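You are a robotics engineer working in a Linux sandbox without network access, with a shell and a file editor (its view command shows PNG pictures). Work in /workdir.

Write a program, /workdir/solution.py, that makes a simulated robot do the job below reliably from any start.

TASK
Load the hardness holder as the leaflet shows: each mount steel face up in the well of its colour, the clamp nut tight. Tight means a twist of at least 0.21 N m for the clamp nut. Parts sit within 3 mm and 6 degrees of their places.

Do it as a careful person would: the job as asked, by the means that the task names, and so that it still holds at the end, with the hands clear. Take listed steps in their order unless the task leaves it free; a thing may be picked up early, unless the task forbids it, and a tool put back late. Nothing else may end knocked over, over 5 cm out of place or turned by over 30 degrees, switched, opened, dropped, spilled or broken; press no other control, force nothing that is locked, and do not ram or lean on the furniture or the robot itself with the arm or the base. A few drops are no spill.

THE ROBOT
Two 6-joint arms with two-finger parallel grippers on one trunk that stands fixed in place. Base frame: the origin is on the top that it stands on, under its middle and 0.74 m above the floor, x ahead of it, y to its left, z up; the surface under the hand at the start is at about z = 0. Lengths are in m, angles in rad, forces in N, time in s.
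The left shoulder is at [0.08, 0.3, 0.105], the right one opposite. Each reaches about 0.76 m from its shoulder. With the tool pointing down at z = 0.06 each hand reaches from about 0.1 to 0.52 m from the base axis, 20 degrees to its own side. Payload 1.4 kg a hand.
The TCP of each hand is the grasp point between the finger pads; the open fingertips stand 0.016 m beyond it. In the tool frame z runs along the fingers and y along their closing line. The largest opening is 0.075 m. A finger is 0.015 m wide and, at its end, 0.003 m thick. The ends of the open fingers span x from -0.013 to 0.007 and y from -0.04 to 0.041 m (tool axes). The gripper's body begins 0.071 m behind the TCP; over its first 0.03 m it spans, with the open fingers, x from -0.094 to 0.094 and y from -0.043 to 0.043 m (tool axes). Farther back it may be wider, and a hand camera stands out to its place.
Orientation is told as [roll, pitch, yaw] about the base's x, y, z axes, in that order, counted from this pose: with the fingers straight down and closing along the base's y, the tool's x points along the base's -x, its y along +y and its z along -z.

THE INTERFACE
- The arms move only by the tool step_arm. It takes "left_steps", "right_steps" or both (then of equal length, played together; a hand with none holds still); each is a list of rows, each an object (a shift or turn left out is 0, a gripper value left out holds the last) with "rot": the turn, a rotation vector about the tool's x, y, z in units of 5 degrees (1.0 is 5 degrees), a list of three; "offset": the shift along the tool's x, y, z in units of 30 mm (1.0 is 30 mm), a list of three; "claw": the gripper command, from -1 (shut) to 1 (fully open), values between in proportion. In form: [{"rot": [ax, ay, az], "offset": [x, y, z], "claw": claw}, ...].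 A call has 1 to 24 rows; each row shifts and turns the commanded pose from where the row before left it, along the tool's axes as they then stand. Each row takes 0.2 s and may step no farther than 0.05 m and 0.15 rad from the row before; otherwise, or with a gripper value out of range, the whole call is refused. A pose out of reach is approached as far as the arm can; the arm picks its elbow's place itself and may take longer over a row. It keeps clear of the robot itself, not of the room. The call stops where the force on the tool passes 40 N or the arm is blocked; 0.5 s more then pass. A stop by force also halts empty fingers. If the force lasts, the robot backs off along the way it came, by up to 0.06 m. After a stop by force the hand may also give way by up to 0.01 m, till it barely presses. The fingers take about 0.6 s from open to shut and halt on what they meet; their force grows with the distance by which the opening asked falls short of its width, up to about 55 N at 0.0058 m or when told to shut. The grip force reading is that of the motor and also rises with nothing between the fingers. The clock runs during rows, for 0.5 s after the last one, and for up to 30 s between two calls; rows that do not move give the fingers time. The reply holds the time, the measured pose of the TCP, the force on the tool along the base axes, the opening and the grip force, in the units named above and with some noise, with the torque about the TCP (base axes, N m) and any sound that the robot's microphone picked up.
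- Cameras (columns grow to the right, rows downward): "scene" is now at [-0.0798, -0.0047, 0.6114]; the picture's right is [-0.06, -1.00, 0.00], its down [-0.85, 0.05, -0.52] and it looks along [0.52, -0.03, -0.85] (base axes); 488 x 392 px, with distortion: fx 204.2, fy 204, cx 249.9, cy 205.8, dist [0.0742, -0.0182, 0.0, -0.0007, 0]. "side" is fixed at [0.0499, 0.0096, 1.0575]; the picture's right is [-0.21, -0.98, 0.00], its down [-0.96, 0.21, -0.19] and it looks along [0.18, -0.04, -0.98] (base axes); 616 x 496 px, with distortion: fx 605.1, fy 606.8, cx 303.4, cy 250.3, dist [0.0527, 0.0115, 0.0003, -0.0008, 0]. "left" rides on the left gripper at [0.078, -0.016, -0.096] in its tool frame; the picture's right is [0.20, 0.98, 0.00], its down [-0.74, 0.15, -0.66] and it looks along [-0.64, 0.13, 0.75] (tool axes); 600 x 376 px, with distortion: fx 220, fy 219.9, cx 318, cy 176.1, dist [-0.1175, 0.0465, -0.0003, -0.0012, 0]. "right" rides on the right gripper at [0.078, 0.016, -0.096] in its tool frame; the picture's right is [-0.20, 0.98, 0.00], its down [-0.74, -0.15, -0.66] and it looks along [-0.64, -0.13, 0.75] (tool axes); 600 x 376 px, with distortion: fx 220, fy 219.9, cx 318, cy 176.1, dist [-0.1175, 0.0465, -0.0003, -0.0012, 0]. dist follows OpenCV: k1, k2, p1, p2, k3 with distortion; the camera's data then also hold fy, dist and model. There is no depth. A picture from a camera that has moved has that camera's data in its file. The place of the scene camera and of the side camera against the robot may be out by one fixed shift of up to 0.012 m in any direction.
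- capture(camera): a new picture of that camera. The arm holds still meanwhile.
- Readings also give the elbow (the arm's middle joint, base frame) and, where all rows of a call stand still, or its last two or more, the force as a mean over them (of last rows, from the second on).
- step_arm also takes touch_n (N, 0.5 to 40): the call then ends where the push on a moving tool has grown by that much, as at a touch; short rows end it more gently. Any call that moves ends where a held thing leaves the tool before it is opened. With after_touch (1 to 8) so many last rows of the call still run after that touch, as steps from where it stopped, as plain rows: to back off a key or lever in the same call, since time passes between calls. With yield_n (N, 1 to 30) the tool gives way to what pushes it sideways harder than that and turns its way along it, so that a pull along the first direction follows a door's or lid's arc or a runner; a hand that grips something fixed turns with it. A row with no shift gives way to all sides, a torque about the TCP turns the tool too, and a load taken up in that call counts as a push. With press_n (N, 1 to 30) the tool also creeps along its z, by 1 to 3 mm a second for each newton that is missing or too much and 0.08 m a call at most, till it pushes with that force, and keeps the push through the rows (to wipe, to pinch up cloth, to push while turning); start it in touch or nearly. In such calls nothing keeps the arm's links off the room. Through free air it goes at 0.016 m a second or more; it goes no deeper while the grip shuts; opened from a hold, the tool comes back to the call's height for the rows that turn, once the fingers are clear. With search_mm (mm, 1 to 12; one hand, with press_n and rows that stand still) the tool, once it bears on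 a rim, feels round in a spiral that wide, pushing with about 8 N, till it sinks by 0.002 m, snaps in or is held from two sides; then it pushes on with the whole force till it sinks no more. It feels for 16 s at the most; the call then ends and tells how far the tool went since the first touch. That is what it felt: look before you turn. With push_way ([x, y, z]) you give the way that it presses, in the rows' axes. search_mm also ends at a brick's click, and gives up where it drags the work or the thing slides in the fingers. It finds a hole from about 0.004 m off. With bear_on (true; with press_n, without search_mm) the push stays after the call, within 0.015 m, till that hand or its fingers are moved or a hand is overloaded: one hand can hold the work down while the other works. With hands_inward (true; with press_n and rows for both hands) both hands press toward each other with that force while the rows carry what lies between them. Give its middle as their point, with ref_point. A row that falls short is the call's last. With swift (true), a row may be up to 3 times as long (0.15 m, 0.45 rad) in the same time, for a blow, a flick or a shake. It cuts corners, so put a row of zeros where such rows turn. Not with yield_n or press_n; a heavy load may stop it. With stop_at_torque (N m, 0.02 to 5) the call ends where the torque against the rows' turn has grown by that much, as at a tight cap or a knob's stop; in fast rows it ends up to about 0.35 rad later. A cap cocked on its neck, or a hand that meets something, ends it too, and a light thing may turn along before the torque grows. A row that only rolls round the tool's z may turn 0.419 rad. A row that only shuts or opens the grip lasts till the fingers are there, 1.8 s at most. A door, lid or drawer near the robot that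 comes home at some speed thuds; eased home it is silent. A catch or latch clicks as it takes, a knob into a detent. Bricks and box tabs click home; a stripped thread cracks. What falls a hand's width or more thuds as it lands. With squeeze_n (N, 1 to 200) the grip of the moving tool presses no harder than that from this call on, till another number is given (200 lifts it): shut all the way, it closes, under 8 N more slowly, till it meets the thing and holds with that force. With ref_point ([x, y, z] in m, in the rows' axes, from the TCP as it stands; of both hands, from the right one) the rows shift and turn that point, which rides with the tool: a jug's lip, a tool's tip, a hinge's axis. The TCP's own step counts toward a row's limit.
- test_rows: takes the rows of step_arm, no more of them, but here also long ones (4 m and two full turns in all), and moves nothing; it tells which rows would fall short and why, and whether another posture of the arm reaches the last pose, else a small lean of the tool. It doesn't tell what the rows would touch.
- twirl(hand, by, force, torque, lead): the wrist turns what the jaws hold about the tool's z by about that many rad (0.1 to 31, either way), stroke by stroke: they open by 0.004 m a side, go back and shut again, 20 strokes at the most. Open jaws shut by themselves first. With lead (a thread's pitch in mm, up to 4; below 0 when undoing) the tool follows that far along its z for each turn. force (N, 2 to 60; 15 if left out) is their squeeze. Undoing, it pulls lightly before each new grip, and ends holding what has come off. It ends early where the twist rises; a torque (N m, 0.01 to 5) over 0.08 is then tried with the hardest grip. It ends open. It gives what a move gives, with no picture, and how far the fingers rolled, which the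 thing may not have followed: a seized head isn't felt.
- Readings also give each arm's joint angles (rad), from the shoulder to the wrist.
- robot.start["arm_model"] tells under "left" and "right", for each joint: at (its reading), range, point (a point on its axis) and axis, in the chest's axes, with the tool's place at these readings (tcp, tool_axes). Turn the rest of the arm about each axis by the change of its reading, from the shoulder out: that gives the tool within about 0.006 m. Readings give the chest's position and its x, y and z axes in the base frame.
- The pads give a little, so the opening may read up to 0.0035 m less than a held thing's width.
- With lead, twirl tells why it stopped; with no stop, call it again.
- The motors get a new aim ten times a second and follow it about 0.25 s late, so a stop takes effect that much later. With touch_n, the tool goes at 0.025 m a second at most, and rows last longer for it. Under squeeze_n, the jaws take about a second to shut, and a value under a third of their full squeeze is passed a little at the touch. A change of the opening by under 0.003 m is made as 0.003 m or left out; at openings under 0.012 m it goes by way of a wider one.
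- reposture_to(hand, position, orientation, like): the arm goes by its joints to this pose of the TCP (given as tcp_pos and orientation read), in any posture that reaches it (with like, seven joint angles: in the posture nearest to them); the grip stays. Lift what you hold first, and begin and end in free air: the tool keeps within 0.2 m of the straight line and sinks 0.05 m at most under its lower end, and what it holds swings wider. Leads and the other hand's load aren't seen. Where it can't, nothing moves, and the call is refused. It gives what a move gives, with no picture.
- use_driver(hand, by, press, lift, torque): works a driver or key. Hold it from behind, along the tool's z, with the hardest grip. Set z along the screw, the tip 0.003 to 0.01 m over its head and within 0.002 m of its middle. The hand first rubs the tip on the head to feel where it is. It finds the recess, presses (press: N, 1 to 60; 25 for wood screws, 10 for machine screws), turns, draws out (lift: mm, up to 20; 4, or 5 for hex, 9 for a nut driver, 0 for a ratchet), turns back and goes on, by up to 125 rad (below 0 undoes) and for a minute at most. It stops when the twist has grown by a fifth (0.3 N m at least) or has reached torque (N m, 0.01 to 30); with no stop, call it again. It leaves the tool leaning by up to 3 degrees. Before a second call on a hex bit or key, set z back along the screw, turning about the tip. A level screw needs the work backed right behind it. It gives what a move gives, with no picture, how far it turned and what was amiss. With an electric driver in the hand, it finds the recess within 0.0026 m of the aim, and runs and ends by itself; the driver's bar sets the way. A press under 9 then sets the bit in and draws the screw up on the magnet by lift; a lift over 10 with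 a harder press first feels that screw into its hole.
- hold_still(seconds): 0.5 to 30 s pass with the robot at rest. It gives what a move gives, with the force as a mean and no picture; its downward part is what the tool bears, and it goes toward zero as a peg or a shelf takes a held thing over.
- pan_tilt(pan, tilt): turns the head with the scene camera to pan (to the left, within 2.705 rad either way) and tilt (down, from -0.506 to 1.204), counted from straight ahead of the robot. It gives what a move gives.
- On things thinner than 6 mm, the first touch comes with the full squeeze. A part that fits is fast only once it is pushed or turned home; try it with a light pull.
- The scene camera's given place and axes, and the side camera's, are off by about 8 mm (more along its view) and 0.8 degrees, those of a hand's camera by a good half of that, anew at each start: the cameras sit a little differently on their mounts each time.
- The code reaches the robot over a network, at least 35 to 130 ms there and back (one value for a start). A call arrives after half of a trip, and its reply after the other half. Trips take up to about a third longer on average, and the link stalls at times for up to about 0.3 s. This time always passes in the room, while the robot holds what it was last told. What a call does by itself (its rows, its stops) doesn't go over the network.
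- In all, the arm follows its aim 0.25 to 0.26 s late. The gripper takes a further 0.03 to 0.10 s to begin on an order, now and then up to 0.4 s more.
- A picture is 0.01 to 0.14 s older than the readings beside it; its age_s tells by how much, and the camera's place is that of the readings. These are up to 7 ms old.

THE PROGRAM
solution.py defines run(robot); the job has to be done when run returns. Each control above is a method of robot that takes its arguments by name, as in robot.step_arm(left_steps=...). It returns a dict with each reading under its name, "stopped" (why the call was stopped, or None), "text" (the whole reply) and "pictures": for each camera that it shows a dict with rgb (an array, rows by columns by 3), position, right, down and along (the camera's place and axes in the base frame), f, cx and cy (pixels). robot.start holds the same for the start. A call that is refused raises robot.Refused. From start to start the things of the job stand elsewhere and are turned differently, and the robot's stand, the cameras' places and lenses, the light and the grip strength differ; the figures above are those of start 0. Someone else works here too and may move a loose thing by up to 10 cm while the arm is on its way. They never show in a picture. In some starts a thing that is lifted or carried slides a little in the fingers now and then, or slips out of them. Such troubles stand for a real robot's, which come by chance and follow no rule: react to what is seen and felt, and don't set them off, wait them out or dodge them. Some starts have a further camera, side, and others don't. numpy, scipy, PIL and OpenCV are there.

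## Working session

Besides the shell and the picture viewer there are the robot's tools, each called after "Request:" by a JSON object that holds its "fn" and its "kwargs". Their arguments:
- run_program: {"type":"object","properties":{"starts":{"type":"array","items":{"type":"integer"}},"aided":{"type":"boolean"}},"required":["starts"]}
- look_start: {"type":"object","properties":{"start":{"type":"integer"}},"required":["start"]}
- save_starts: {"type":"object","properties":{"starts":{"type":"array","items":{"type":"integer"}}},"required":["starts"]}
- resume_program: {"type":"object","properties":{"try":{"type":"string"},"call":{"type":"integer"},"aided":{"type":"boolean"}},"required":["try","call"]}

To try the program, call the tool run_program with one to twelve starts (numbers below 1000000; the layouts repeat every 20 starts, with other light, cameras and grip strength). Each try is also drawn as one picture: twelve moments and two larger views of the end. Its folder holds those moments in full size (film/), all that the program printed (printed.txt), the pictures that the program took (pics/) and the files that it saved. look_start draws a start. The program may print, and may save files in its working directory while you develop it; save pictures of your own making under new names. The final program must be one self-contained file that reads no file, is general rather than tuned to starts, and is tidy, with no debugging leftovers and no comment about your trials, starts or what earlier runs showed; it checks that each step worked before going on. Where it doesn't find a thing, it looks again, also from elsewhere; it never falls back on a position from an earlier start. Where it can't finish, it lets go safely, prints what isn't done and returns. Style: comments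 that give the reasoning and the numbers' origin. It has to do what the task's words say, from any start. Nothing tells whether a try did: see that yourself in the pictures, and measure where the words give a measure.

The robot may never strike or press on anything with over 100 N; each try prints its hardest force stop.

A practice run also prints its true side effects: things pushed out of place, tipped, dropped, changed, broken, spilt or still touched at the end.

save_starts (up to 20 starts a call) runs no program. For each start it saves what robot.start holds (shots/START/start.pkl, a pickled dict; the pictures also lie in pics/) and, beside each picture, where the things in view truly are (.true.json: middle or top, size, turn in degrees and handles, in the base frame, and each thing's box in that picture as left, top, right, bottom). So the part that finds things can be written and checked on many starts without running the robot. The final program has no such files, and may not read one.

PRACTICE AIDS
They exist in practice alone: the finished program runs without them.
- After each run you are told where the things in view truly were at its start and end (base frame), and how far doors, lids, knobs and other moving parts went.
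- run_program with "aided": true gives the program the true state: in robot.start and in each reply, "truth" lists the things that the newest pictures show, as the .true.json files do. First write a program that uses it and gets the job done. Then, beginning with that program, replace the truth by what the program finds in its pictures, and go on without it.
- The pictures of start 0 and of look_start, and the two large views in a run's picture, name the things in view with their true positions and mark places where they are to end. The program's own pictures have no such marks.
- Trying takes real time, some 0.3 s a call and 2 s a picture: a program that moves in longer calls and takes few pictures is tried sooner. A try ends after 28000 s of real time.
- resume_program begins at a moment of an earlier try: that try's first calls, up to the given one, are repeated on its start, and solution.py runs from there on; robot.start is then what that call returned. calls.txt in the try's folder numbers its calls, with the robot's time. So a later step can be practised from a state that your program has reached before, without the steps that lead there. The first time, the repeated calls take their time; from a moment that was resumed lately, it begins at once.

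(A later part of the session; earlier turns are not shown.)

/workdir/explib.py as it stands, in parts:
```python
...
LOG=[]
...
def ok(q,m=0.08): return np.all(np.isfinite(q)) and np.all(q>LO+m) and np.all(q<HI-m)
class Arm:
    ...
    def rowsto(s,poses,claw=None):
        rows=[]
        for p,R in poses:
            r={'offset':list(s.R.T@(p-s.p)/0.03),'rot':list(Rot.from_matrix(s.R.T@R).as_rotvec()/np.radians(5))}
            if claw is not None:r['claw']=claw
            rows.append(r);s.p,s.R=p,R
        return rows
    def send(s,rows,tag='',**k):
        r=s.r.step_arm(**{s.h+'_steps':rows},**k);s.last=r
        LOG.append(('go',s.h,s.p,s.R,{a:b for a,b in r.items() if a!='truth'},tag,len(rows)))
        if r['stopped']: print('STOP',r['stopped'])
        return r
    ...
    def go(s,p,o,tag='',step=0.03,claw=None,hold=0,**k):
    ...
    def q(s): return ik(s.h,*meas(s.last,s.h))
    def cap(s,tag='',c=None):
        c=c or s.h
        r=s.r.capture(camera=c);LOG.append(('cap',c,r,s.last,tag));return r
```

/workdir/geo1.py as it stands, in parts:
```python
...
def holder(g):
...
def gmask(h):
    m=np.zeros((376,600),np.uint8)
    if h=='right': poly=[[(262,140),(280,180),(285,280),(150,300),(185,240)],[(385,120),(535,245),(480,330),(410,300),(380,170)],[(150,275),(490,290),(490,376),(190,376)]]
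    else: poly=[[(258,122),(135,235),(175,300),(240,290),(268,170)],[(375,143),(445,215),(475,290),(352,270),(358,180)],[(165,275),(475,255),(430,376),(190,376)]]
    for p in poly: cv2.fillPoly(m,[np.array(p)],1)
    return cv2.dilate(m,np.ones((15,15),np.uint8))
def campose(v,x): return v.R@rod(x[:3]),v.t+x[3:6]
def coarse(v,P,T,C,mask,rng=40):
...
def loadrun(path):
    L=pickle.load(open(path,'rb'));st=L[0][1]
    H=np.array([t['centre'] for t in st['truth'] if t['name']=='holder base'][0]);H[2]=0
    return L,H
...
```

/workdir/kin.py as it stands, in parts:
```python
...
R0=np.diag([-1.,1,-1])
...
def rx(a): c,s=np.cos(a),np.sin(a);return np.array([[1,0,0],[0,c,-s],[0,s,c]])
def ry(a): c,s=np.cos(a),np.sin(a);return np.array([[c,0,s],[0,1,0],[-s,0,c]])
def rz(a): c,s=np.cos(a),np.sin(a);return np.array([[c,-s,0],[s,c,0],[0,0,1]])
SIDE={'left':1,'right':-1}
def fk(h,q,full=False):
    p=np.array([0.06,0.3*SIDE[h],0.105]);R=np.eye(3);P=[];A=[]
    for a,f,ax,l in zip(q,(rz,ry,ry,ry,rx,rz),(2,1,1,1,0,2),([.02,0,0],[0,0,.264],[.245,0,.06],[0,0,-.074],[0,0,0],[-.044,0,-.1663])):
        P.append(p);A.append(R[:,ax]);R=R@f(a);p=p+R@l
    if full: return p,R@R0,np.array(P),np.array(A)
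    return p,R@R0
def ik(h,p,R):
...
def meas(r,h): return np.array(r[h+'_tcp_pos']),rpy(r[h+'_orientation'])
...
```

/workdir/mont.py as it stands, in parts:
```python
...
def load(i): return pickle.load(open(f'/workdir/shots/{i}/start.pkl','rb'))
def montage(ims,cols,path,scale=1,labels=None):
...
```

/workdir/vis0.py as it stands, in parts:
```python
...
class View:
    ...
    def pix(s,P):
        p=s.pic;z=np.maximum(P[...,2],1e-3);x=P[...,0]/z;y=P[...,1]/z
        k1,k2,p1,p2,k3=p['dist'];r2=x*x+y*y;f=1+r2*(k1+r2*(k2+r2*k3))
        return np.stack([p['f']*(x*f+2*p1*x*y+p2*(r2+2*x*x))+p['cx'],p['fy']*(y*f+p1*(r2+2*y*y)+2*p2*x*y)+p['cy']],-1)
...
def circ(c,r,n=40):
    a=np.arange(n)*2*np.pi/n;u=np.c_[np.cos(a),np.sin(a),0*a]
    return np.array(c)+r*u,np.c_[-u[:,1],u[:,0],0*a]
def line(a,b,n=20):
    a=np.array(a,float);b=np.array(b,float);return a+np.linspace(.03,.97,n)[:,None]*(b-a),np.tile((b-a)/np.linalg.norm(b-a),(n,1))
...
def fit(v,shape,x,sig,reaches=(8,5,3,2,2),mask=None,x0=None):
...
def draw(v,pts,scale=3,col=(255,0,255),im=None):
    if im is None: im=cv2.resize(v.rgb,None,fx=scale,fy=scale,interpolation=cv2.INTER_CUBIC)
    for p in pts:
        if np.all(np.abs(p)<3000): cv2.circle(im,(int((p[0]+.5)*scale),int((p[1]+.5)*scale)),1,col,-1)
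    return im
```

View /workdir/v/a.png

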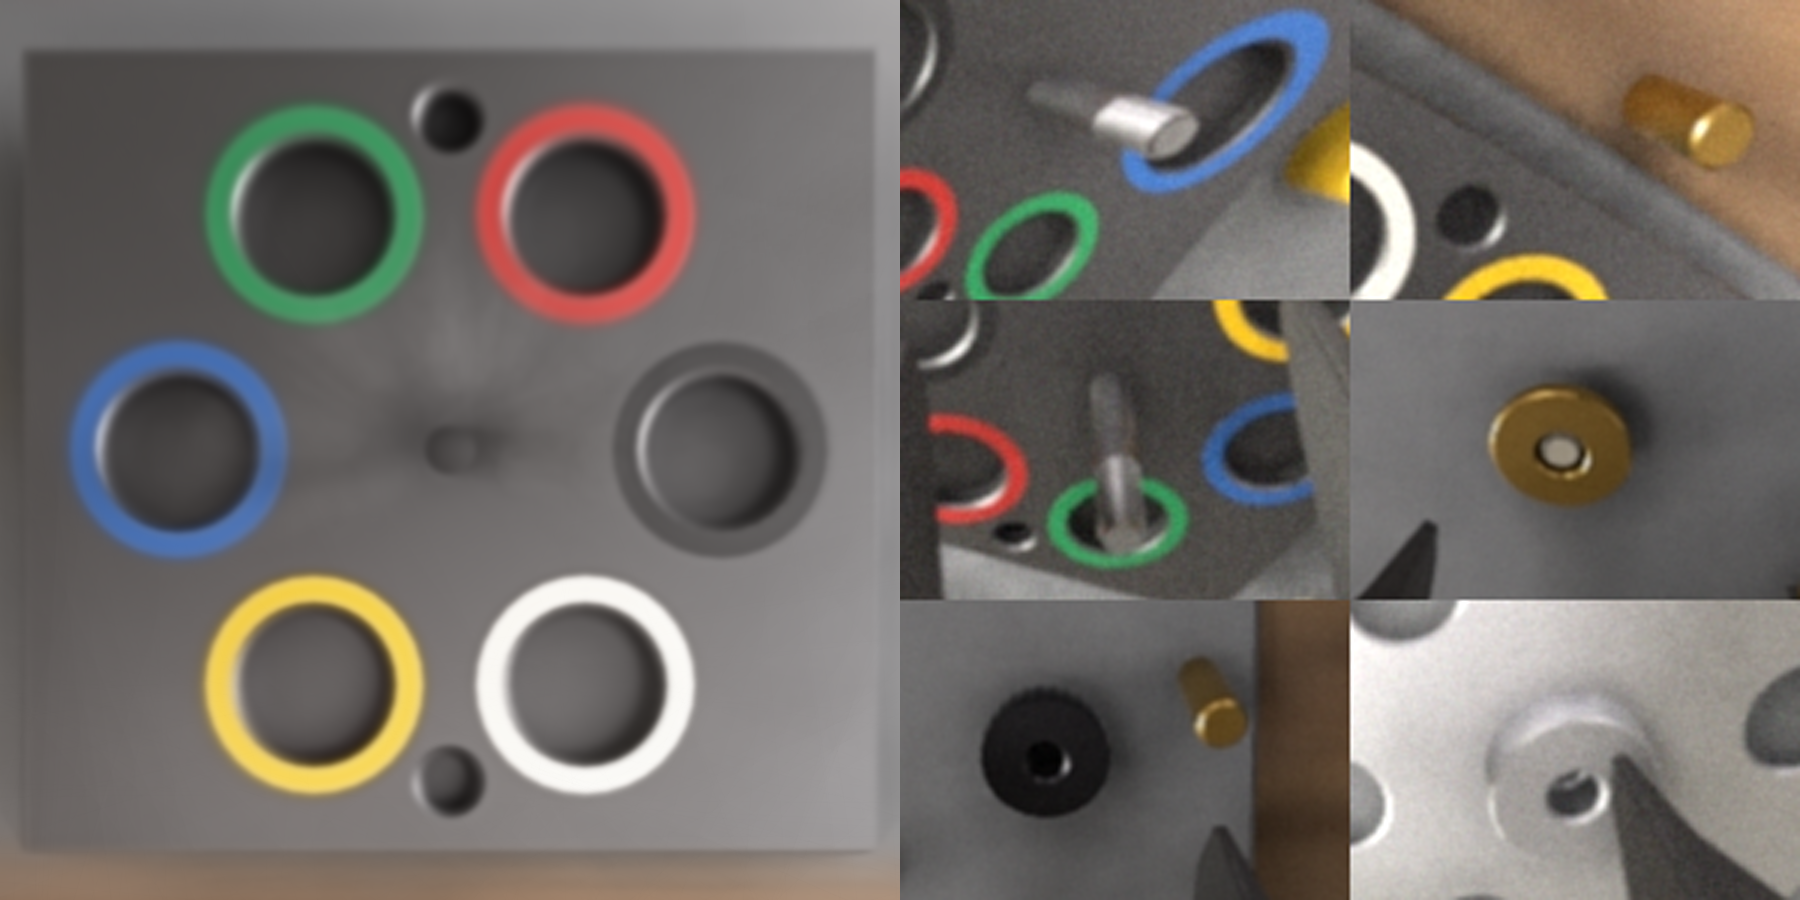

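```bash
cd /workdir; cat >> explib.py <<'E'
    lag=None
    def mv(s,q,tag='',step=0.04,hold=2,claw=None,**k):
        if s.lag is None: s.lag=np.array([[5,20,22,27,22,22],[-6,-28,-22,-29,-22,-22]])*1e-3
        q0=s.q();c0=ik(s.h,s.p,s.R);dq=q-q0;mov=np.abs(dq)>1.2e-3
        comp=np.where(mov,np.where(dq>0,s.lag[0],s.lag[1]),c0-q0)
        way=[c0,q0+comp,np.where(mov,q,q0)+comp];P=[]
        if np.abs(dq).max()<.03: way.pop(1)
        for a,b in zip(way,way[1:]):
            n=1
            while 1:
                Q=[fk(s.h,a+(b-a)*i/n) for i in range(n+1)]
                if all(np.linalg.norm(a[0]-b[0])<step and Rot.from_matrix(a[1].T@b[1]).magnitude()<0.145 for a,b in zip(Q,Q[1:])):break
                n+=1
            P+=Q[1:]
        P+=[P[-1]]*hold
        while P:
            r=s.send(s.rowsto(P[:24],claw),tag,**k);P=P[24:]
        q1=s.q();l=way[-1]-q1
        for j in range(6):
            if mov[j] and (q1-q0)[j]*np.sign(dq[j])>.003: i=int(dq[j]<0);s.lag[i,j]+=.6*(l[j]-s.lag[i,j])
            elif mov[j] and abs(dq[j])>.002: i=int(dq[j]<0);s.lag[i,j]+=.6*(l[j]-s.lag[i,j])
        LOG.append(('mv',s.h,q0,q,q1,way[-1],tag))
        return r
E
cat > e3.py <<'E'
def run(robot):
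    t0=time.time();print('T0',t0)
    rng=np.random.default_rng(int(robot.start['left_tcp_pos'][2]*1e4))
    H=np.array([t['centre'] for t in robot.start['truth'] if t['name']=='holder base'][0]);H[2]=0
    LOG.append(('start',robot.start))
    for h in('right','left'):
        A=Arm(robot,h)
        A.go(A.p+[-.03,-.03*SIDE[h],.04],[0,-5,0])
        k=0
        while k<20:
            p=np.array([H[0]+rng.uniform(-.12,.12),H[1]+SIDE[h]*rng.uniform(-.03,.28),rng.uniform(.125,.15)])
            az=np.arctan2(p[1]-.3*SIDE[h],p[0]-.06)
            yaw=az+rng.uniform(-1.6,1.6);pit=rng.uniform(-.3,.35);roll=rng.uniform(-.1,.1)
            R=rz(yaw)@ry(pit)@rx(roll)@R0
            with np.errstate(all='ignore'): q=ik(h,p,R)
            if not ok(q,0.12) or q[2]<-1.0 or np.hypot(p[0]-.06,p[1]-.3*SIDE[h])<.17: continue
            cam=p+R@[.078,0,-.096]
            if np.hypot(cam[0]-.06,cam[1]-.3*SIDE[h])<.13 or (H-cam)[:2]@[np.cos(yaw),np.sin(yaw)]<-0.0: continue
            claw=[1,1,0.2,-.2,-.68,-1][k%6]
            A.mv(q,'big',claw=claw);A.cap();k+=1
            if k%5==1:
                A.mv(q,'fix');A.mv(q,'fix2')
                for d in([0,0,-.02],[.002,0,-.02],[.002,-.002,-.025],[.001,-.002,-.028]):
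                    A.mv(ik(h,p+d,R),'small')
                A.cap();A.mv(q,'up')
        A.go([.35,.3*SIDE[h],.16],[0,-5,0])
    pickle.dump(LOG,open('log.pkl','wb'));print('T1',time.time())
E
cat kin.py explib.py e3.py > solution.py
```

```text
(no output)
```

Request:
{"fn": "run_program", "kwargs": {"starts": [4,2,16], "aided": true}}

```text
start 4: the program ran to its end; ended at 204 s after 149 calls; force stops 0; side effects: none; picture: runs/005_start4/film.png
truly, at the start (base frame, m): polished mount middle [0.382, 0.266, 0.02], turned -40.0 degrees; polished mount middle [0.202, -0.274, 0.02], turned 180.0 degrees; polished mount middle [0.394, 0.125, 0.02], turned -171.0 degrees; polished mount middle [0.155, -0.235, 0.01], turned 110.0 degrees; polished mount middle [0.299, 0.121, 0.02], turned 36.0 degrees; polished mount middle [0.143, 0.286, 0.01], turned -87.0 degrees; guide pin middle [0.404, -0.088, 0.027], turned -81.0 degrees; guide pin middle [0.405, 0.216, 0.027], turned 178.0 degrees; window cover middle [0.355, -0.205, 0.02], turned -90.0 degrees; clamp washer middle [0.23, 0.265, 0.02], turned -90.0 degrees; clamp nut middle [0.28, 0.286, 0.018], turned 76.0 degrees; blue t-shirt middle [0.312, 0.472, 0.044], its own corners (two of the hem, then the upper outer ends) [[0.32, 0.378, 0.003], [0.294, 0.482, 0.002], [0.441, 0.391, 0.012], [0.253, 0.403, 0.001]], the middle of its top edge [0.344, 0.582, 0.005], 12% lying open; yellow duster middle [0.267, -0.489, 0.018], its own corners [[0.304, -0.417, 0.001], [0.345, -0.531, 0.001], [0.293, -0.564, 0.016], [0.185, -0.499, 0.001]], 23% lying open; hardness holder leaflet middle [0.572, 0.034, 0.133], turned -95.0 degrees; grey kit board middle [0.315, 0.0, 0.011], turned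 -90.0 degrees; holder base middle [0.28, 0.0, 0.045], turned -90.0 degrees
truly, at the end (base frame, m): polished mount middle [0.382, 0.266, 0.02], turned -40.0 degrees; polished mount middle [0.202, -0.274, 0.02], turned 180.0 degrees; polished mount middle [0.394, 0.125, 0.02], turned -171.0 degrees; polished mount middle [0.155, -0.235, 0.01], turned 110.0 degrees; polished mount middle [0.299, 0.121, 0.02], turned 36.0 degrees; polished mount middle [0.143, 0.286, 0.01], turned -87.0 degrees; guide pin middle [0.404, -0.088, 0.027], turned -81.0 degrees; guide pin middle [0.405, 0.216, 0.027], turned 178.0 degrees; window cover middle [0.355, -0.205, 0.02], turned -90.0 degrees; clamp washer middle [0.23, 0.265, 0.02], turned -90.0 degrees; clamp nut middle [0.28, 0.286, 0.018], turned 76.0 degrees; blue t-shirt middle [0.312, 0.472, 0.044], its own corners (two of the hem, then the upper outer ends) [[0.32, 0.378, 0.003], [0.294, 0.482, 0.002], [0.441, 0.391, 0.012], [0.253, 0.403, 0.001]], the middle of its top edge [0.344, 0.582, 0.005], 12% lying open; yellow duster middle [0.267, -0.489, 0.018], its own corners [[0.304, -0.417, 0.001], [0.345, -0.531, 0.001], [0.293, -0.564, 0.016], [0.185, -0.499, 0.001]], 23% lying open; holder base middle [0.28, 0.0, 0.045], turned -90.0 degrees; grey kit board middle [0.315, 0.0, 0.011], turned -90.0 degrees; hardness holder leaflet middle [0.572, 0.034, 0.133], turned -95.0 degrees
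T0 1798550375.750567
T1 1798550559.7009902

start 2: the program ran to its end; ended at 192 s after 148 calls; force stops 0; side effects: none; picture: runs/005_start2/film.png
truly, at the start (base frame, m): polished mount middle [0.401, -0.037, 0.02], turned 89.0 degrees; polished mount middle [0.235, -0.229, 0.02], turned -86.0 degrees; polished mount middle [0.162, 0.213, 0.015], turned -86.0 degrees; polished mount middle [0.246, -0.379, 0.02], turned -100.0 degrees; polished mount middle [0.408, -0.177, 0.02], turned 153.0 degrees; polished mount middle [0.214, 0.053, 0.02], turned 70.0 degrees; guide pin middle [0.231, 0.114, 0.027], turned 30.0 degrees; guide pin middle [0.306, 0.243, 0.017], turned 84.0 degrees; window cover middle [0.355, -0.305, 0.02], turned -90.0 degrees; clamp washer middle [0.23, 0.165, 0.02], turned -90.0 degrees; clamp nut middle [0.421, 0.125, 0.018], turned -168.0 degrees; blue t-shirt middle [0.312, 0.372, 0.044], its own corners (two of the hem, then the upper outer ends) [[0.32, 0.278, 0.003], [0.294, 0.382, 0.002], [0.441, 0.291, 0.012], [0.253, 0.303, 0.001]], the middle of its top edge [0.344, 0.482, 0.005], 12% lying open; hardness holder leaflet middle [0.573, -0.144, 0.133], turned -86.0 degrees; grey kit board middle [0.315, -0.1, 0.011], turned -90.0 degrees; holder base middle [0.28, -0.1, 0.045], turned -90.0 degrees; yellow duster middle [0.267, -0.589, 0.018], its own corners [[0.304, -0.517, 0.001], [0.345, -0.631, 0.001], [0.293, -0.664, 0.016], [0.185, -0.599, 0.001]], 23% lying open
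truly, at the end (base frame, m): polished mount middle [0.401, -0.037, 0.02], turned 89.0 degrees; polished mount middle [0.235, -0.229, 0.02], turned -86.0 degrees; polished mount middle [0.162, 0.213, 0.015], turned -86.0 degrees; polished mount middle [0.246, -0.379, 0.02], turned -100.0 degrees; polished mount middle [0.408, -0.177, 0.02], turned 153.0 degrees; polished mount middle [0.214, 0.053, 0.02], turned 70.0 degrees; guide pin middle [0.231, 0.114, 0.027], turned 30.0 degrees; guide pin middle [0.306, 0.243, 0.017], turned 84.0 degrees; window cover middle [0.355, -0.305, 0.02], turned -90.0 degrees; clamp washer middle [0.23, 0.165, 0.02], turned -90.0 degrees; clamp nut middle [0.421, 0.125, 0.018], turned -168.0 degrees; blue t-shirt middle [0.312, 0.372, 0.044], its own corners (two of the hem, then the upper outer ends) [[0.32, 0.278, 0.003], [0.294, 0.382, 0.002], [0.441, 0.291, 0.012], [0.253, 0.303, 0.001]], the middle of its top edge [0.344, 0.482, 0.005], 12% lying open; holder base middle [0.28, -0.1, 0.045], turned -90.0 degrees; grey kit board middle [0.315, -0.1, 0.011], turned -90.0 degrees; hardness holder leaflet middle [0.573, -0.144, 0.133], turned -86.0 degrees; yellow duster middle [0.267, -0.589, 0.018], its own corners [[0.304, -0.517, 0.001], [0.345, -0.631, 0.001], [0.293, -0.664, 0.016], [0.185, -0.599, 0.001]], 23% lying open
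T0 1798550375.6705089
T1 1798550547.547672

start 16: the program ran to its end; ended at 194 s after 148 calls; force stops 0; side effects: none; picture: runs/005_start16/film.png
truly, at the start (base frame, m): polished mount middle [0.307, 0.306, 0.015], turned 6.0 degrees; polished mount middle [0.133, -0.126, 0.01], turned -130.0 degrees; polished mount middle [0.412, 0.077, 0.02], turned -89.0 degrees; polished mount middle [0.162, -0.069, 0.01], turned -173.0 degrees; polished mount middle [0.313, 0.214, 0.02], turned 176.0 degrees; polished mount middle [0.274, 0.105, 0.02], turned -98.0 degrees; guide pin middle [0.171, 0.066, 0.017], turned -39.0 degrees; guide pin middle [0.212, 0.107, 0.027], turned -63.0 degrees; window cover middle [0.355, -0.255, 0.02], turned -90.0 degrees; clamp washer middle [0.23, 0.215, 0.02], turned -90.0 degrees; clamp nut middle [0.414, 0.162, 0.018], turned -34.0 degrees; blue t-shirt middle [0.312, 0.422, 0.044], its own corners (two of the hem, then the upper outer ends) [[0.32, 0.328, 0.003], [0.294, 0.432, 0.002], [0.441, 0.341, 0.012], [0.253, 0.353, 0.001]], the middle of its top edge [0.344, 0.532, 0.005], 12% lying open; grey kit board middle [0.315, -0.05, 0.011], turned -90.0 degrees; holder base middle [0.28, -0.05, 0.045], turned -90.0 degrees; hardness holder leaflet middle [0.574, -0.05, 0.133], turned -88.0 degrees; yellow duster middle [0.267, -0.539, 0.018], its own corners [[0.304, -0.467, 0.001], [0.345, -0.581, 0.001], [0.293, -0.614, 0.016], [0.185, -0.549, 0.001]], 23% lying open
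truly, at the end (base frame, m): polished mount middle [0.307, 0.306, 0.015], turned 6.0 degrees; polished mount middle [0.133, -0.126, 0.01], turned -130.0 degrees; polished mount middle [0.412, 0.077, 0.02], turned -89.0 degrees; polished mount middle [0.162, -0.069, 0.01], turned -173.0 degrees; polished mount middle [0.313, 0.214, 0.02], turned 176.0 degrees; polished mount middle [0.274, 0.105, 0.02], turned -98.0 degrees; guide pin middle [0.171, 0.066, 0.017], turned -39.0 degrees; guide pin middle [0.212, 0.107, 0.027], turned -63.0 degrees; window cover middle [0.355, -0.255, 0.02], turned -90.0 degrees; clamp washer middle [0.23, 0.215, 0.02], turned -90.0 degrees; clamp nut middle [0.414, 0.162, 0.018], turned -34.0 degrees; blue t-shirt middle [0.312, 0.422, 0.044], its own corners (two of the hem, then the upper outer ends) [[0.32, 0.328, 0.003], [0.294, 0.432, 0.002], [0.441, 0.341, 0.012], [0.253, 0.353, 0.001]], the middle of its top edge [0.344, 0.532, 0.005], 12% lying open; yellow duster middle [0.267, -0.539, 0.018], its own corners [[0.304, -0.467, 0.001], [0.345, -0.581, 0.001], [0.293, -0.614, 0.016], [0.185, -0.549, 0.001]], 23% lying open; holder base middle [0.28, -0.05, 0.045], turned -90.0 degrees; grey kit board middle [0.315, -0.05, 0.011], turned -90.0 degrees; hardness holder leaflet middle [0.574, -0.05, 0.133], turned -88.0 degrees
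T0 1798550375.7738156
T1 1798550545.6203268
```

```bash
cd /workdir; grep -h '^T\|STOP' runs/005*/printed.txt; python3 - <<'E'
from kin import *
import pickle,glob
np.set_printoptions(precision=1)
E={};X=[];Y=[]
for f in glob.glob('runs/005*/log.pkl'):
    for e in pickle.load(open(f,'rb')):
        if e[0]=='mv':
            h,q0,q,q1,c,tag=e[1:];E.setdefault(tag,[]).append(np.r_[(q1-q),fk(h,q1)[0]-fk(h,q)[0]]*1e3)
        if e[0]=='go':
            h,p,R,r=e[1:5];q=ik(h,*meas(r,h));c=ik(h,p,R);t,_,P,A=fk(h,q,True)
            F=np.array(r[h+'_contact_force']);M=np.array(r[h+'_torque'])
            X.append(c-q);Y.append([A[j]@(np.cross(t-P[j],F)+M) for j in range(6)])
for k,v in E.items(): print(k,len(v),np.sqrt(np.mean(np.square(v),0)),np.abs(v).max(0)[6:])
X=np.array(X);Y=np.array(Y)
for j in range(6): print(j,np.polyfit(X[:,j],Y[:,j],1),np.corrcoef(X[:,j],Y[:,j])[0,1])
E
```

```text
T0 1798550375.7738156
T1 1798550545.6203268
T0 1798550375.6705089
T1 1798550547.547672
T0 1798550375.750567
T1 1798550559.7009902
big 120 [5.5 6.5 7.7 6.2 4.1 5.5 1.7 1.6 2. ] [4.4 4.5 5.4]
fix 24 [2.5 2.6 5.4 4.7 3.2 4.9 1.1 1.2 1.2] [2.1 3.  2.9]
fix2 24 [2.2 3.  4.  4.5 2.7 5.2 1.1 0.9 0.9] [2.8 2.1 2.3]
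small 96 [2.9 3.7 5.7 4.6 2.7 3.6 1.1 1.1 1.3] [2.8 3.4 4.4]
up 24 [3.2 4.9 8.5 5.8 2.1 4.2 1.5 1.1 2.3] [3.4 2.1 4.2]
0 [-12.8   0. ] -0.44271029092319103
1 [8.7 0. ] 0.4460256347059709
2 [-44.3  -0. ] -0.879845340620838
3 [ 2.7 -0. ] 0.08677024394145755
4 [-2. -0.] -0.3001560974357307
5 [-2.3  0. ] -0.39858085441586183
```

```bash
cd /workdir; python3 - <<'E'
from kin import *
import pickle,glob
np.set_printoptions(precision=0)
L=pickle.load(open('runs/005_start2/log.pkl','rb'));n=0;pc=None
for e in L:
    if e[0]=='mv':
        h,q0,q,q1,c,tag=e[1:];n+=1
        if n<28 and pc is not None:print('%5s'%tag,'want',np.array2string((q-q0)*1e3,formatter={'all':lambda x:'%5.0f'%x}),'got',np.array2string((q1-q0)*1e3,formatter={'all':lambda x:'%5.0f'%x}),'lag',np.array2string((c-q1)*1e3,formatter={'all':lambda x:'%4.0f'%x}))
        pc=c
X=[];Y=[]
for f in glob.glob('runs/005*/log.pkl'):
    for e in pickle.load(open(f,'rb')):
        if e[0]=='go':
            h,p,R,r=e[1:5];q=ik(h,*meas(r,h));c=ik(h,p,R);t,_,P,A=fk(h,q,True)
            F=np.array(r[h+'_contact_force']);M=np.array(r[h+'_torque'])
            X.append(c-q);Y.append([A[j]@(np.cross(t-P[j],F)+M) for j in range(6)])
X=np.array(X);Y=np.array(Y);np.set_printoptions(precision=1)
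B=np.linalg.lstsq(X,Y,rcond=None)[0];print(B.T,(Y-X@B).std(0)*100,Y.std(0)*100)
E
```

```text
  fix want [   -1    -4    -4     8     4    -3] got [   -1    -5    -2    13     6    -8] lag [   5  -26  -24   22   19  -17]
 fix2 want [   -0     2    -2    -5    -3     5] got [    0     4   -14    -6    -4     3] lag [   5   16  -11  -22  -18   22]
small want [   -0    -1    90   -77     2     2] got [    1    -0    91   -74     4     5] lag [   3   16   19  -26   18   18]
small want [   -4     6   -10    -2    -3    -0] got [   -7    -0    -1    -8    -2     6] lag [  -3   22  -24  -18  -19   13]
small want [   -2     3    16   -15    -1    -0] got [    0    -1    27   -20    -0     2] lag [  -7   24    8  -17  -19   11]
small want [   -1     2     4    -8    -0    -4] got [   -0     2     6   -10    -1    -6] lag [  -7   22   10  -16  -18  -17]
   up want [    5    -3  -110   114     1    -4] got [    5    -6  -118   117    -4    -5] lag [   4  -24  -13   21  -14  -17]
  big want [  -24   123  -209   -31   229 -1320] got [  -20   126  -205   -30   231 -1320] lag [  -9   20  -20  -18   16  -17]
  big want [   62  -122   140  -207    71  -109] got [   62  -128   135  -200    72  -110] lag [   5  -20   16  -24   16  -16]
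  big want [ -319   -78   130   204   -32   537] got [ -322   -79   139   198   -37   541] lag [  -5  -21    5   28  -14   15]
  big want [  620  -265   261   -40  -223 -1471] got [  616  -271   254   -38  -221 -1463] lag [   9  -15   16  -23  -18  -24]
  big want [ -722   -89   150  -119   234   581] got [ -725   -86   149  -121   235   583] lag [  -3  -21   14  -21   16   15]
  fix want [    3    -3     1     2    -1    -2] got [    6    -4    -1     9     1    -6] lag [   4  -18   15   18   14  -17]
 fix2 want [   -3     1     2    -7    -3     4] got [   -6     1     1   -10    -5    10] lag [  -2  -19   15  -19  -15   10]
small want [    3     3    78   -77     3    -6] got [    5     6    84   -80     5   -10] lag [   4   18    7  -17   14  -14]
small want [   -2     5   -13     2    -2     5] got [   -4    12   -12     3    -4     4] lag [  -1   12  -20   20  -13   14]
small want [   -6    -6    18   -21     4     9] got [   -0    -9    12   -15     4     6] lag [  -8  -16   15  -24   14   17]
small want [   -6     0    20   -18    -0     3] got [   -2    -2    22   -20     0     4] lag [ -10  -15   11  -19   14   15]
   up want [    4    -7  -106   115    -2    -9] got [    8   -10  -109   115    -4   -16] lag [   1  -13  -16   20  -12   -8]
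  big want [  560   190  -195  -134   -38   583] got [  555   189  -191  -135   -34   585] lag [   8   16  -22  -19  -17   14]
  big want [ -150  -133   111   206   247  1288] got [ -146  -133   110   202   241  1279] lag [ -12  -15   12   24   21   23]
  big want [  220  -121    80    21  -465 -2562] got [  218  -120    75    27  -462 -2558] lag [   7  -16   17   17  -18  -15]
  big want [ -459   193  -165   102   238  1630] got [ -461   191  -158    97   241  1630] lag [  -8   18  -27   24   15   19]
  big want [  127   -36    61  -210   137   527] got [  128   -29    54  -206   135   524] lag [   6  -23   22  -24   18   23]
  fix want [   -1    -7     7    -5     2     3] got [    2    -5     8    -4    -1     1] lag [   4  -22   19  -23   20   23]
 fix2 want [   -2    -2    -0    -0     3     2] got [   -5     1    -1     1     1     7] lag [  -6  -24   20  -24   19   17]
[[-13.4  -0.1   0.6   0.1   0.3  -1.4]
 [  3.3  -1.3 -18.4  -1.3   0.9   0.9]
 [  7.7  17.2 -34.9  -2.3   0.3   1.4]
 [  4.5  17.7 -17.8  -3.8  -0.3   0.7]
 [ -7.6  -0.3  -0.2  -0.2  -2.5   0.7]
 [  0.6  -0.4   0.4  -0.1   0.4  -2.4]] [17.6 21.7 34.  23.1 10.   8.3] [19.8 39.6 96.7 65.2 12.   9.3]
```

```bash
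cd /workdir; cat > geo6.py <<'E'
from geo1 import *
import glob
g=np.array([.054,.0216,.0162,.0303,.03,.066,.0065]);P0,T0,C0,G0=holder(g)
k=np.array([not(s.endswith('i') and s[:-1] in('black',)) for s in G0]);P0,T0,C0=P0[k],T0[k],C0[k]
M=pickle.load(open('v/mount.pkl','rb'))
def scene(H,tr,t):
    P=[P0+H];T=[T0];C=[C0]
    K=np.array([[.16,.33,0],[-.09,.33,0],[-.09,-.33,0],[.16,-.33,0]])+H
    for i in range(4):
        a,b=K[i].copy(),K[(i+1)%4].copy();out=np.cross(b-a,[0,0,1])
        if out@(t-a)<0:a[2]=b[2]=.01
        p,tt=line(a,b,int(np.linalg.norm(b-a)/.006));P.append(p);T.append(tt);C.append(np.tile([1,0,-1],(len(p),1)))
    for o in tr:
        if o['name']=='polished mount' and o['tilt']==0:
            p,tt=circ(np.array(o['centre'])+[0,0,.01],.015,16);k=((p-o['centre'])@(t-o['centre']))[:]<0.01*(t-o['centre'])[2]+.001
            P.append(p[k]);T.append(tt[k]);C.append(0*p[k])
    return np.vstack(P),np.vstack(T),np.vstack(C)
if __name__=='__main__':
  D={};ims=[]
  for fn in sorted(glob.glob('runs/005*/log.pkl')):
    L,H=loadrun(fn);tr=L[0][1]['truth'];s=fn[9:-8]
    for e in L:
        if e[0]!='cap':continue
        h=e[1];v=View(e[2]['pictures'][h]);m=gmask(h)
        m[120:,250:400]=1
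        P,T,C=scene(H,tr,v.t)
        x=np.r_[coarse(v,P,T,C,m),0,0,0]
        def shape(x):
            R,t=campose(v,x);return (P-t)@R,T@R,C
        x,f=fit(v,shape,x,[.05]*3+[.01]*3,(14,10,8,6,4,3,2,2),m)
        x,f=fit(v,shape,x,[.1]*3+[.03]*3,(3,2,2),m)
        R=v.R@M[h][0].T;p=v.t-R@M[h][1];Rc,tc=campose(v,x);ql=f['good'].sum()/f['ok'].sum()
        if ql>.55:D.setdefault((s,h),[]).append(dict(q=ik(h,p,R),Rc=Rc,tc=tc,H=H,info=f['H']/np.outer(*[[.1]*3+[.03]*3]*2),R=v.R,t=v.t,ql=ql,r=e[3]))
        if s=='start4' and len(ims)<40: ims.append(draw(v,v.pix(shape(x)[0])[f['ok']],1))
    print(s,[len(D[(s,h)]) for h in('right','left')])
  pickle.dump(D,open('v/geo6.pkl','wb'));montage(ims[2::4][:9],3,'v/a.png')
  np.set_printoptions(precision=1)
  for h in ('right','left'):
   for e in D[('start4',h)][::2]:
    p,R=fk(h,e['q']);Rt=e['Rc']@M[h][0].T;pt=e['tc']-Rt@M[h][1]
    print(h[0],'%.2f'%e['ql'],np.degrees(e['q']).round(),'dp',(pt-p)*1e3,'dr',np.degrees(Rot.from_matrix(Rt@R.T).as_rotvec()),'tool dp',R.T@(pt-p)*1e3,'dr',np.degrees(Rot.from_matrix(R.T@Rt).as_rotvec()))
E
python3 geo6.py
```

```text
start16 [23, 22]
start2 [19, 20]
start4 [22, 21]
r 0.90 [ 30.  19. -11.  -8.   5.  19.] dp [ 1.8  3.9 -3.2] dr [-0.6 -1.6 -0.1] tool dp [-4.   0.9  3.4] dr [ 1.6 -0.6  0. ]
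r 0.88 [ 57.  16.  -7. -11.   1.  34.] dp [-3.4  6.5 -5.6] dr [-0.5 -1.9 -0.5] tool dp [-6.3  3.3  5.8] dr [2.  0.5 0.4]
r 0.98 [ 40. -13.  22. -12.  -0.  33.] dp [-1.9  6.4 -2.6] dr [-0.4 -1.4 -0. ] tool dp [-5.5  3.8  2.8] dr [ 1.4 -0.  -0.1]
r 0.58 [ 25. -18.  27. -14.  -0.  73.] dp [-13.4   8.5  23. ] dr [9.7 0.2 8.5] tool dp [-10.6  10.1 -23.8] dr [  0.8 -10.3  -7.6]
r 0.82 [ 28.   2.   6. -21.  -6.  -5.] dp [-0.5  2.3 -2.1] dr [-0.4 -1.4 -0.3] tool dp [0.  2.5 2. ] dr [ 1.  -1.1  0.2]
r 0.86 [ 26.  18. -13. -16.  10.  53.] dp [-0.   4.6 -2.3] dr [-0.7 -1.3 -0.3] tool dp [-3.9  1.   3.3] dr [ 1.4  0.5 -0.1]
r 0.58 [ 34.  -9.  21. -13.   2.  65.] dp [-20.9   7.4  31.9] dr [ 8. -0.  7.] tool dp [-11.8  19.6 -31.4] dr [ 1.  -7.9 -7.1]
r 1.00 [ 43.  -8.  19. -19.   8.  26.] dp [ 3.5 -0.3  5.2] dr [-0.6  0.5  0. ] tool dp [-1.9 -3.1 -5.2] dr [-0.3  0.8  0.1]
r 0.85 [ 34.  -8.  19. -15.  -2. -69.] dp [-1.   2.3 -4. ] dr [-0.7 -1.3  0.2] tool dp [2.3 1.2 3.9] dr [-0.2 -1.5 -0.3]
r 0.87 [ 62.   1.  14. -20.  13.  79.] dp [-4.1  5.2 -4.6] dr [ 0.4 -1.5 -0.3] tool dp [-5.2 -1.3  6.1] dr [ 1.3  1.  -0.1]
r 0.91 [  9. -11.  20. -23.  -4.  -1.] dp [ 0.8  0.2 -3.8] dr [-0.3 -1.3  0. ] tool dp [0.1 0.3 3.9] dr [ 0.5 -1.3 -0.1]
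l 0.89 [-47.  23. -20. -21.   6.  37.] dp [ 7.8 14.2 -9.9] dr [ 6.7 -0.1 -2.7] tool dp [-2.6 16.2  9.6] dr [-5.5  1.3  4.4]
l 0.77 [-54.   4.   6. -17.  -8. -73.] dp [ 8.1 13.1 -7.4] dr [ 5.   0.1 -2.7] tool dp [16.3 -2.   4.6] dr [3.5 3.7 2.4]
l 0.78 [-35.  14.  -6. -15. -15. -64.] dp [ 2.7  6.7 -4.6] dr [ 4.6  1.3 -2.8] tool dp [8.1 1.6 2.4] dr [2.7 4.3 2.1]
l 0.84 [-53.   4.   8. -13. -12. -63.] dp [ 8.8 12.  -4.7] dr [ 4.5 -0.3 -2.7] tool dp [15.3  2.8  1.7] dr [2.2 4.3 2. ]
l 0.74 [-60.   1.  10. -23.   3.  22.] dp [13.9 16.2 -9. ] dr [ 6.5 -0.7 -3. ] tool dp [ 0.9 21.6  8.5] dr [-4.8  3.5  4. ]
l 0.99 [-42. -12.  23. -21.   1. -21.] dp [ 8.2 11.9 -5.4] dr [ 5.2  0.5 -2.6] tool dp [ 7.8 12.3  5.1] dr [-1.4  4.7  3.2]
l 0.97 [-16.  -4.  13.  -9. -13. -74.] dp [ 0.3  1.9 -3.3] dr [ 2.5  1.6 -3.1] tool dp [2.6 0.4 2.8] dr [2.2 2.6 2.5]
l 0.90 [-40.  15.  -6. -19.  -0.   3.] dp [ 8.2 12.  -5.7] dr [ 5.5  1.  -3. ] tool dp [ 1.6 14.6  5.3] dr [-3.2  4.2  3.6]
l 0.88 [-44.  21. -12. -24.  -1.  -7.] dp [ 6.5 10.3 -7.1] dr [ 5.5  0.4 -3.1] tool dp [ 5.6 11.5  6. ] dr [-2.3  4.5  3.9]
l 0.85 [-42.  -2.  19. -25.   8.  58.] dp [ 8.5 16.8 -7.3] dr [ 6.5  1.5 -2.9] tool dp [-11.4  14.1   9.1] dr [-6.  -0.2  4.1]
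l 0.89 [-53.  19. -13. -18.   0.  25.] dp [ 11.6  15.8 -10.3] dr [ 6.4 -0.8 -2.7] tool dp [-0.8 20.2  9. ] dr [-5.5  2.6  3.5]
```

View /workdir/v/a.png

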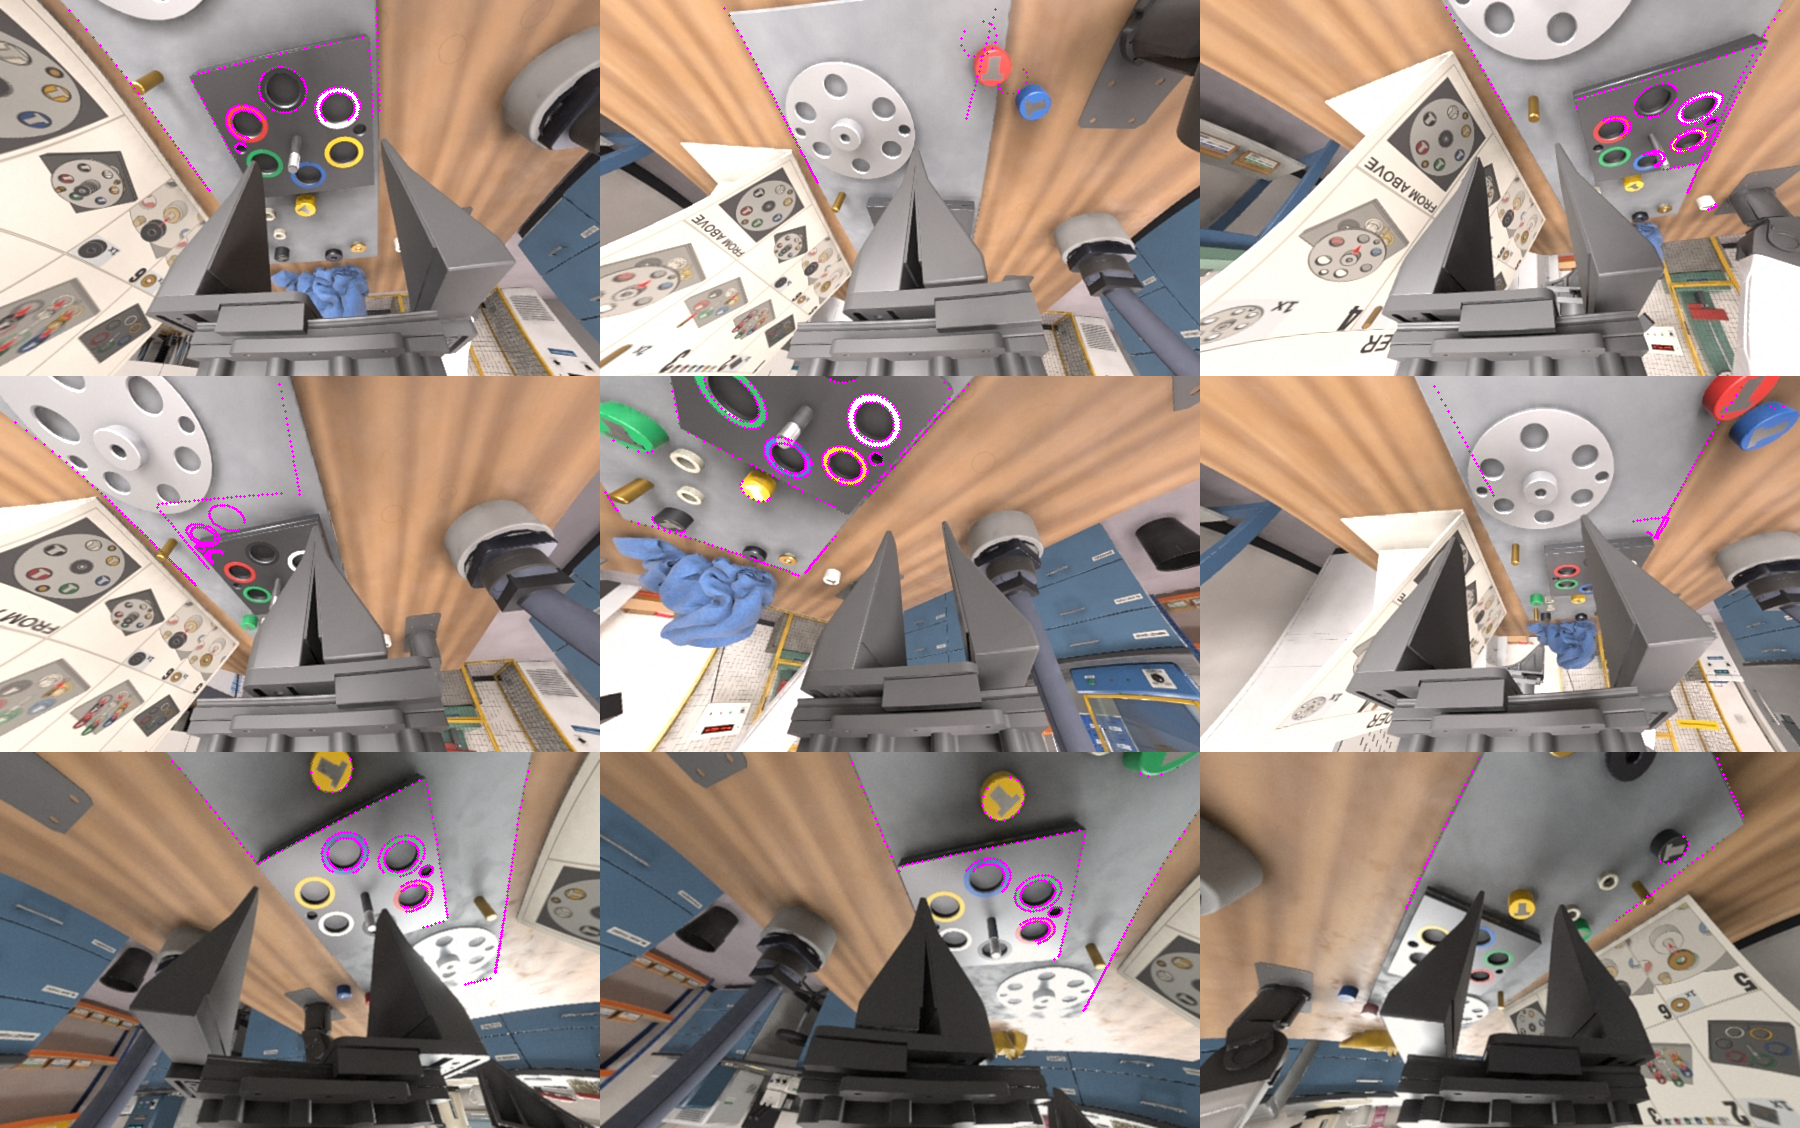

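```bash
cd /workdir; cat > geo7.py <<'E'
from geo6 import *
from scipy.optimize import least_squares
from mont import load
def torque(h,q):
    p,R,P,A=fk(h,q,True)
    W=P[4];coms=[(1,(P[1]+P[2])/2,1.3),(2,(P[2]+P[3])/2,1.0),(3,(P[3]+P[4])/2,.4),(4,W+R@[0,0,.02],.35),(5,W+R@[0.005,0,.07],.6)]
    return np.array([sum(A[j]@np.cross(c-P[j],[0,0,-9.81*m]) for l,c,m in coms if l>=j) for j in range(6)])
QH=np.array([0,.44,1.31-np.pi/2,1.39-np.pi/2,0,0])
def pred(h,x,q,tq):
    p,R=fk(h,q+x[:6]+x[15:21]*tq)
    w=fk(h,QH)[0]-fk(h,QH+x[:6])[0]+x[12:15]
    return R@M[h][0]@rod(x[6:9]),p+R@(M[h][1]+x[9:12])+w
SIG=np.r_[[.04]*6,[.006]*3,[.003]*3,[.005]*3,1e-6,.005,.005,.02,.02,1e-6]
def solve(h,d,sig=SIG,x=None):
    Ls=[np.linalg.cholesky(np.linalg.inv(np.linalg.inv(e['info'])*.3+np.diag([.002]*3+[.0005]*3)**2)).T for e in d]
    def raw(x):
        r=[]
        for e in d:
            Rc,tc=pred(h,x,e['q'],e['tq']);r.append(np.r_[Rot.from_matrix(e['Rc'].T@Rc).as_rotvec(),tc-e['tc']])
        return np.array(r)
    def res(z):
        r=np.array([L@a for L,a in zip(Ls,raw(z*sig))]);n=np.sum(r*r,1)[:,None]
        return np.r_[(r/(1+n/30)**.35).ravel(),z]
    s=least_squares(res,np.zeros(21) if x is None else x/sig);return s.x*sig,raw(s.x*sig),s
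if __name__=='__main__':
  D=pickle.load(open('v/geo6.pkl','rb'));np.set_printoptions(precision=1);D2={}
  for (s,h),d in D.items():
    for e in d:e['tq']=torque(h,e['q'])
    x,r,_=solve(h,[e for e in d if e['ql']>.72])
    L,H=loadrun(f'runs/005_{s}/log.pkl');tr=L[0][1]['truth'];d=[]
    for e in L:
        if e[0]!='cap' or e[1]!=h:continue
        v=View(e[2]['pictures'][h]);m=gmask(h);m[130:,250:400]=1
        R=v.R@M[h][0].T;q=ik(h,v.t-R@M[h][1],R);tq=torque(h,q);v.R,v.t=pred(h,x,q,tq)
        P,T,C=scene(H,tr,v.t)
        def shape(x):
            R,t=campose(v,x);return (P-t)@R,T@R,C
        y,f=fit(v,shape,np.zeros(6),[.05]*3+[.02]*3,(5,4,3,2,2),m)
        Rc,tc=campose(v,y);d.append(dict(q=q,tq=tq,Rc=Rc,tc=tc,info=f['H']/np.outer(*[[.05]*3+[.02]*3]*2),ql=f['good'].sum()/f['ok'].sum(),r=e[3],v=v,H=H))
    D2[(s,h)]=d
    for name,sig in(('rigid',np.r_[SIG[:15],[1e-6]*6]),('comp',SIG)):
        y,r,so=solve(h,d,sig,x*(sig>1e-5))
        md=np.median(np.abs(r),0)*1.48
        print(s,h[0],name,'cost %.0f'%so.cost,np.degrees(md[:3]).round(2).tolist(),md[3:]*1e3,'|',y[:6]*1e3,y[6:9]*1e3,y[9:12]*1e3,y[12:15]*1e3,y[16:20]*1e3)
    for e in d:e['x']=y
  pickle.dump(D2,open('v/geo7.pkl','wb'))
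E
python3 geo7.py
```

```text
start16 r rigid cost 191 [0.43, 0.28, 0.34] [1.  0.9 1.2] | [ -1.9  -5.9  -0.  -49.7  -7.7  13.2] [-0.6  3.9  1.9] [-3.9  0.9  3.6] [-3.2 -2.2 -5.2] [-0.  0.  0. -0.]
start16 r comp cost 171 [0.3, 0.33, 0.3] [1.  0.7 1.3] | [ -3.2   0.6 -30.9 -57.7  -7.3  14.3] [-1.   3.8  1.6] [-3.9  0.9  6.6] [ 4.8 -3.1  3.8] [-0.8  7.5 22.8  8. ]
start16 l rigid cost 185 [0.42, 0.33, 0.32] [1.  1.2 1.3] | [ 7.5  3.1  6.5 13.3 -9.4 39.9] [2.4 3.6 1.2] [-7.5  2.  -0.6] [-4.  -1.3 -5.6] [0. 0. 0. 0.]
start16 l comp cost 175 [0.41, 0.27, 0.28] [0.9 0.9 1.2] | [  6.6 -10.9   5.    7.1  -8.3  40.5] [2.3 2.6 0.1] [-7.7  2.2  0.1] [-1.4 -2.3  0.6] [ 1.3  2.8  8.2 10. ]
start2 r rigid cost 182 [0.42, 0.48, 0.2] [1.5 1.  1.5] | [  8.2 -15.4   6.2  40.3 -51.  -73. ] [0.7 5.3 7. ] [-5.3 -1.   3.4] [-3.7 -0.4 -2.4] [ 0.  0.  0. -0.]
start2 r comp cost 167 [0.4, 0.35, 0.22] [1.1 1.  1.3] | [  7.2 -20.   -2.4  33.  -50.7 -72. ] [-0.4  5.2  6.9] [-5.2 -1.1  4.3] [-0.1 -0.2  2.8] [ 0.7  3.4 15.  -8.8]
start2 l rigid cost 165 [0.27, 0.35, 0.32] [1.2 0.5 0.6] | [ 11.9  12.5 -31.3 -72.4 -16.8 -12.2] [ 0.6  0.3 -0.9] [-10.6   4.2   2.4] [-4.9  3.2 -5.6] [0. 0. 0. 0.]
start2 l comp cost 149 [0.32, 0.23, 0.26] [1.2 0.4 0.9] | [ 10.1  -5.5 -28.4 -74.1 -17.2 -10.6] [ 0.   1.1 -0.3] [-10.5   4.    2.9] [-3.6  1.4  0.4] [ 1.6  1.4  2.3 25.1]
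start4 r rigid cost 151 [0.41, 0.28, 0.23] [1.1 1.3 1. ] | [  6.6  -2.4  -0.8 -12.2 -15.4  -5.1] [-0.8 -6.6 -5.8] [-2.4  0.3 -1.5] [-1.8  1.8 -5.6] [ 0.  0. -0.  0.]
start4 r comp cost 146 [0.32, 0.28, 0.21] [1.1 1.1 1. ] | [  6.8  -9.9  -6.1  -9.6 -15.6  -5.1] [-1.2 -6.2 -5.3] [-2.4  0.2 -1.1] [-0.8  2.4 -2.1] [ 0.8  1.4 -2.7 17. ]
start4 l rigid cost 202 [0.42, 0.41, 0.47] [1.2 0.7 1. ] | [-14.   -2.   -3.2  88.3  48.4 -43. ] [-13.6   4.2   6.2] [-2.  -1.4  0.6] [-2.4  1.8 -3.1] [ 0.  0.  0. -0.]
start4 l comp cost 190 [0.57, 0.35, 0.36] [1.3 0.7 0.9] | [-14.9 -10.7  -3.5  77.3  48.3 -41.9] [-14.7   4.    5.9] [-1.8 -1.5  2.4] [1.  0.9 3. ] [ 0.9  2.9 15.9  6.9]
```

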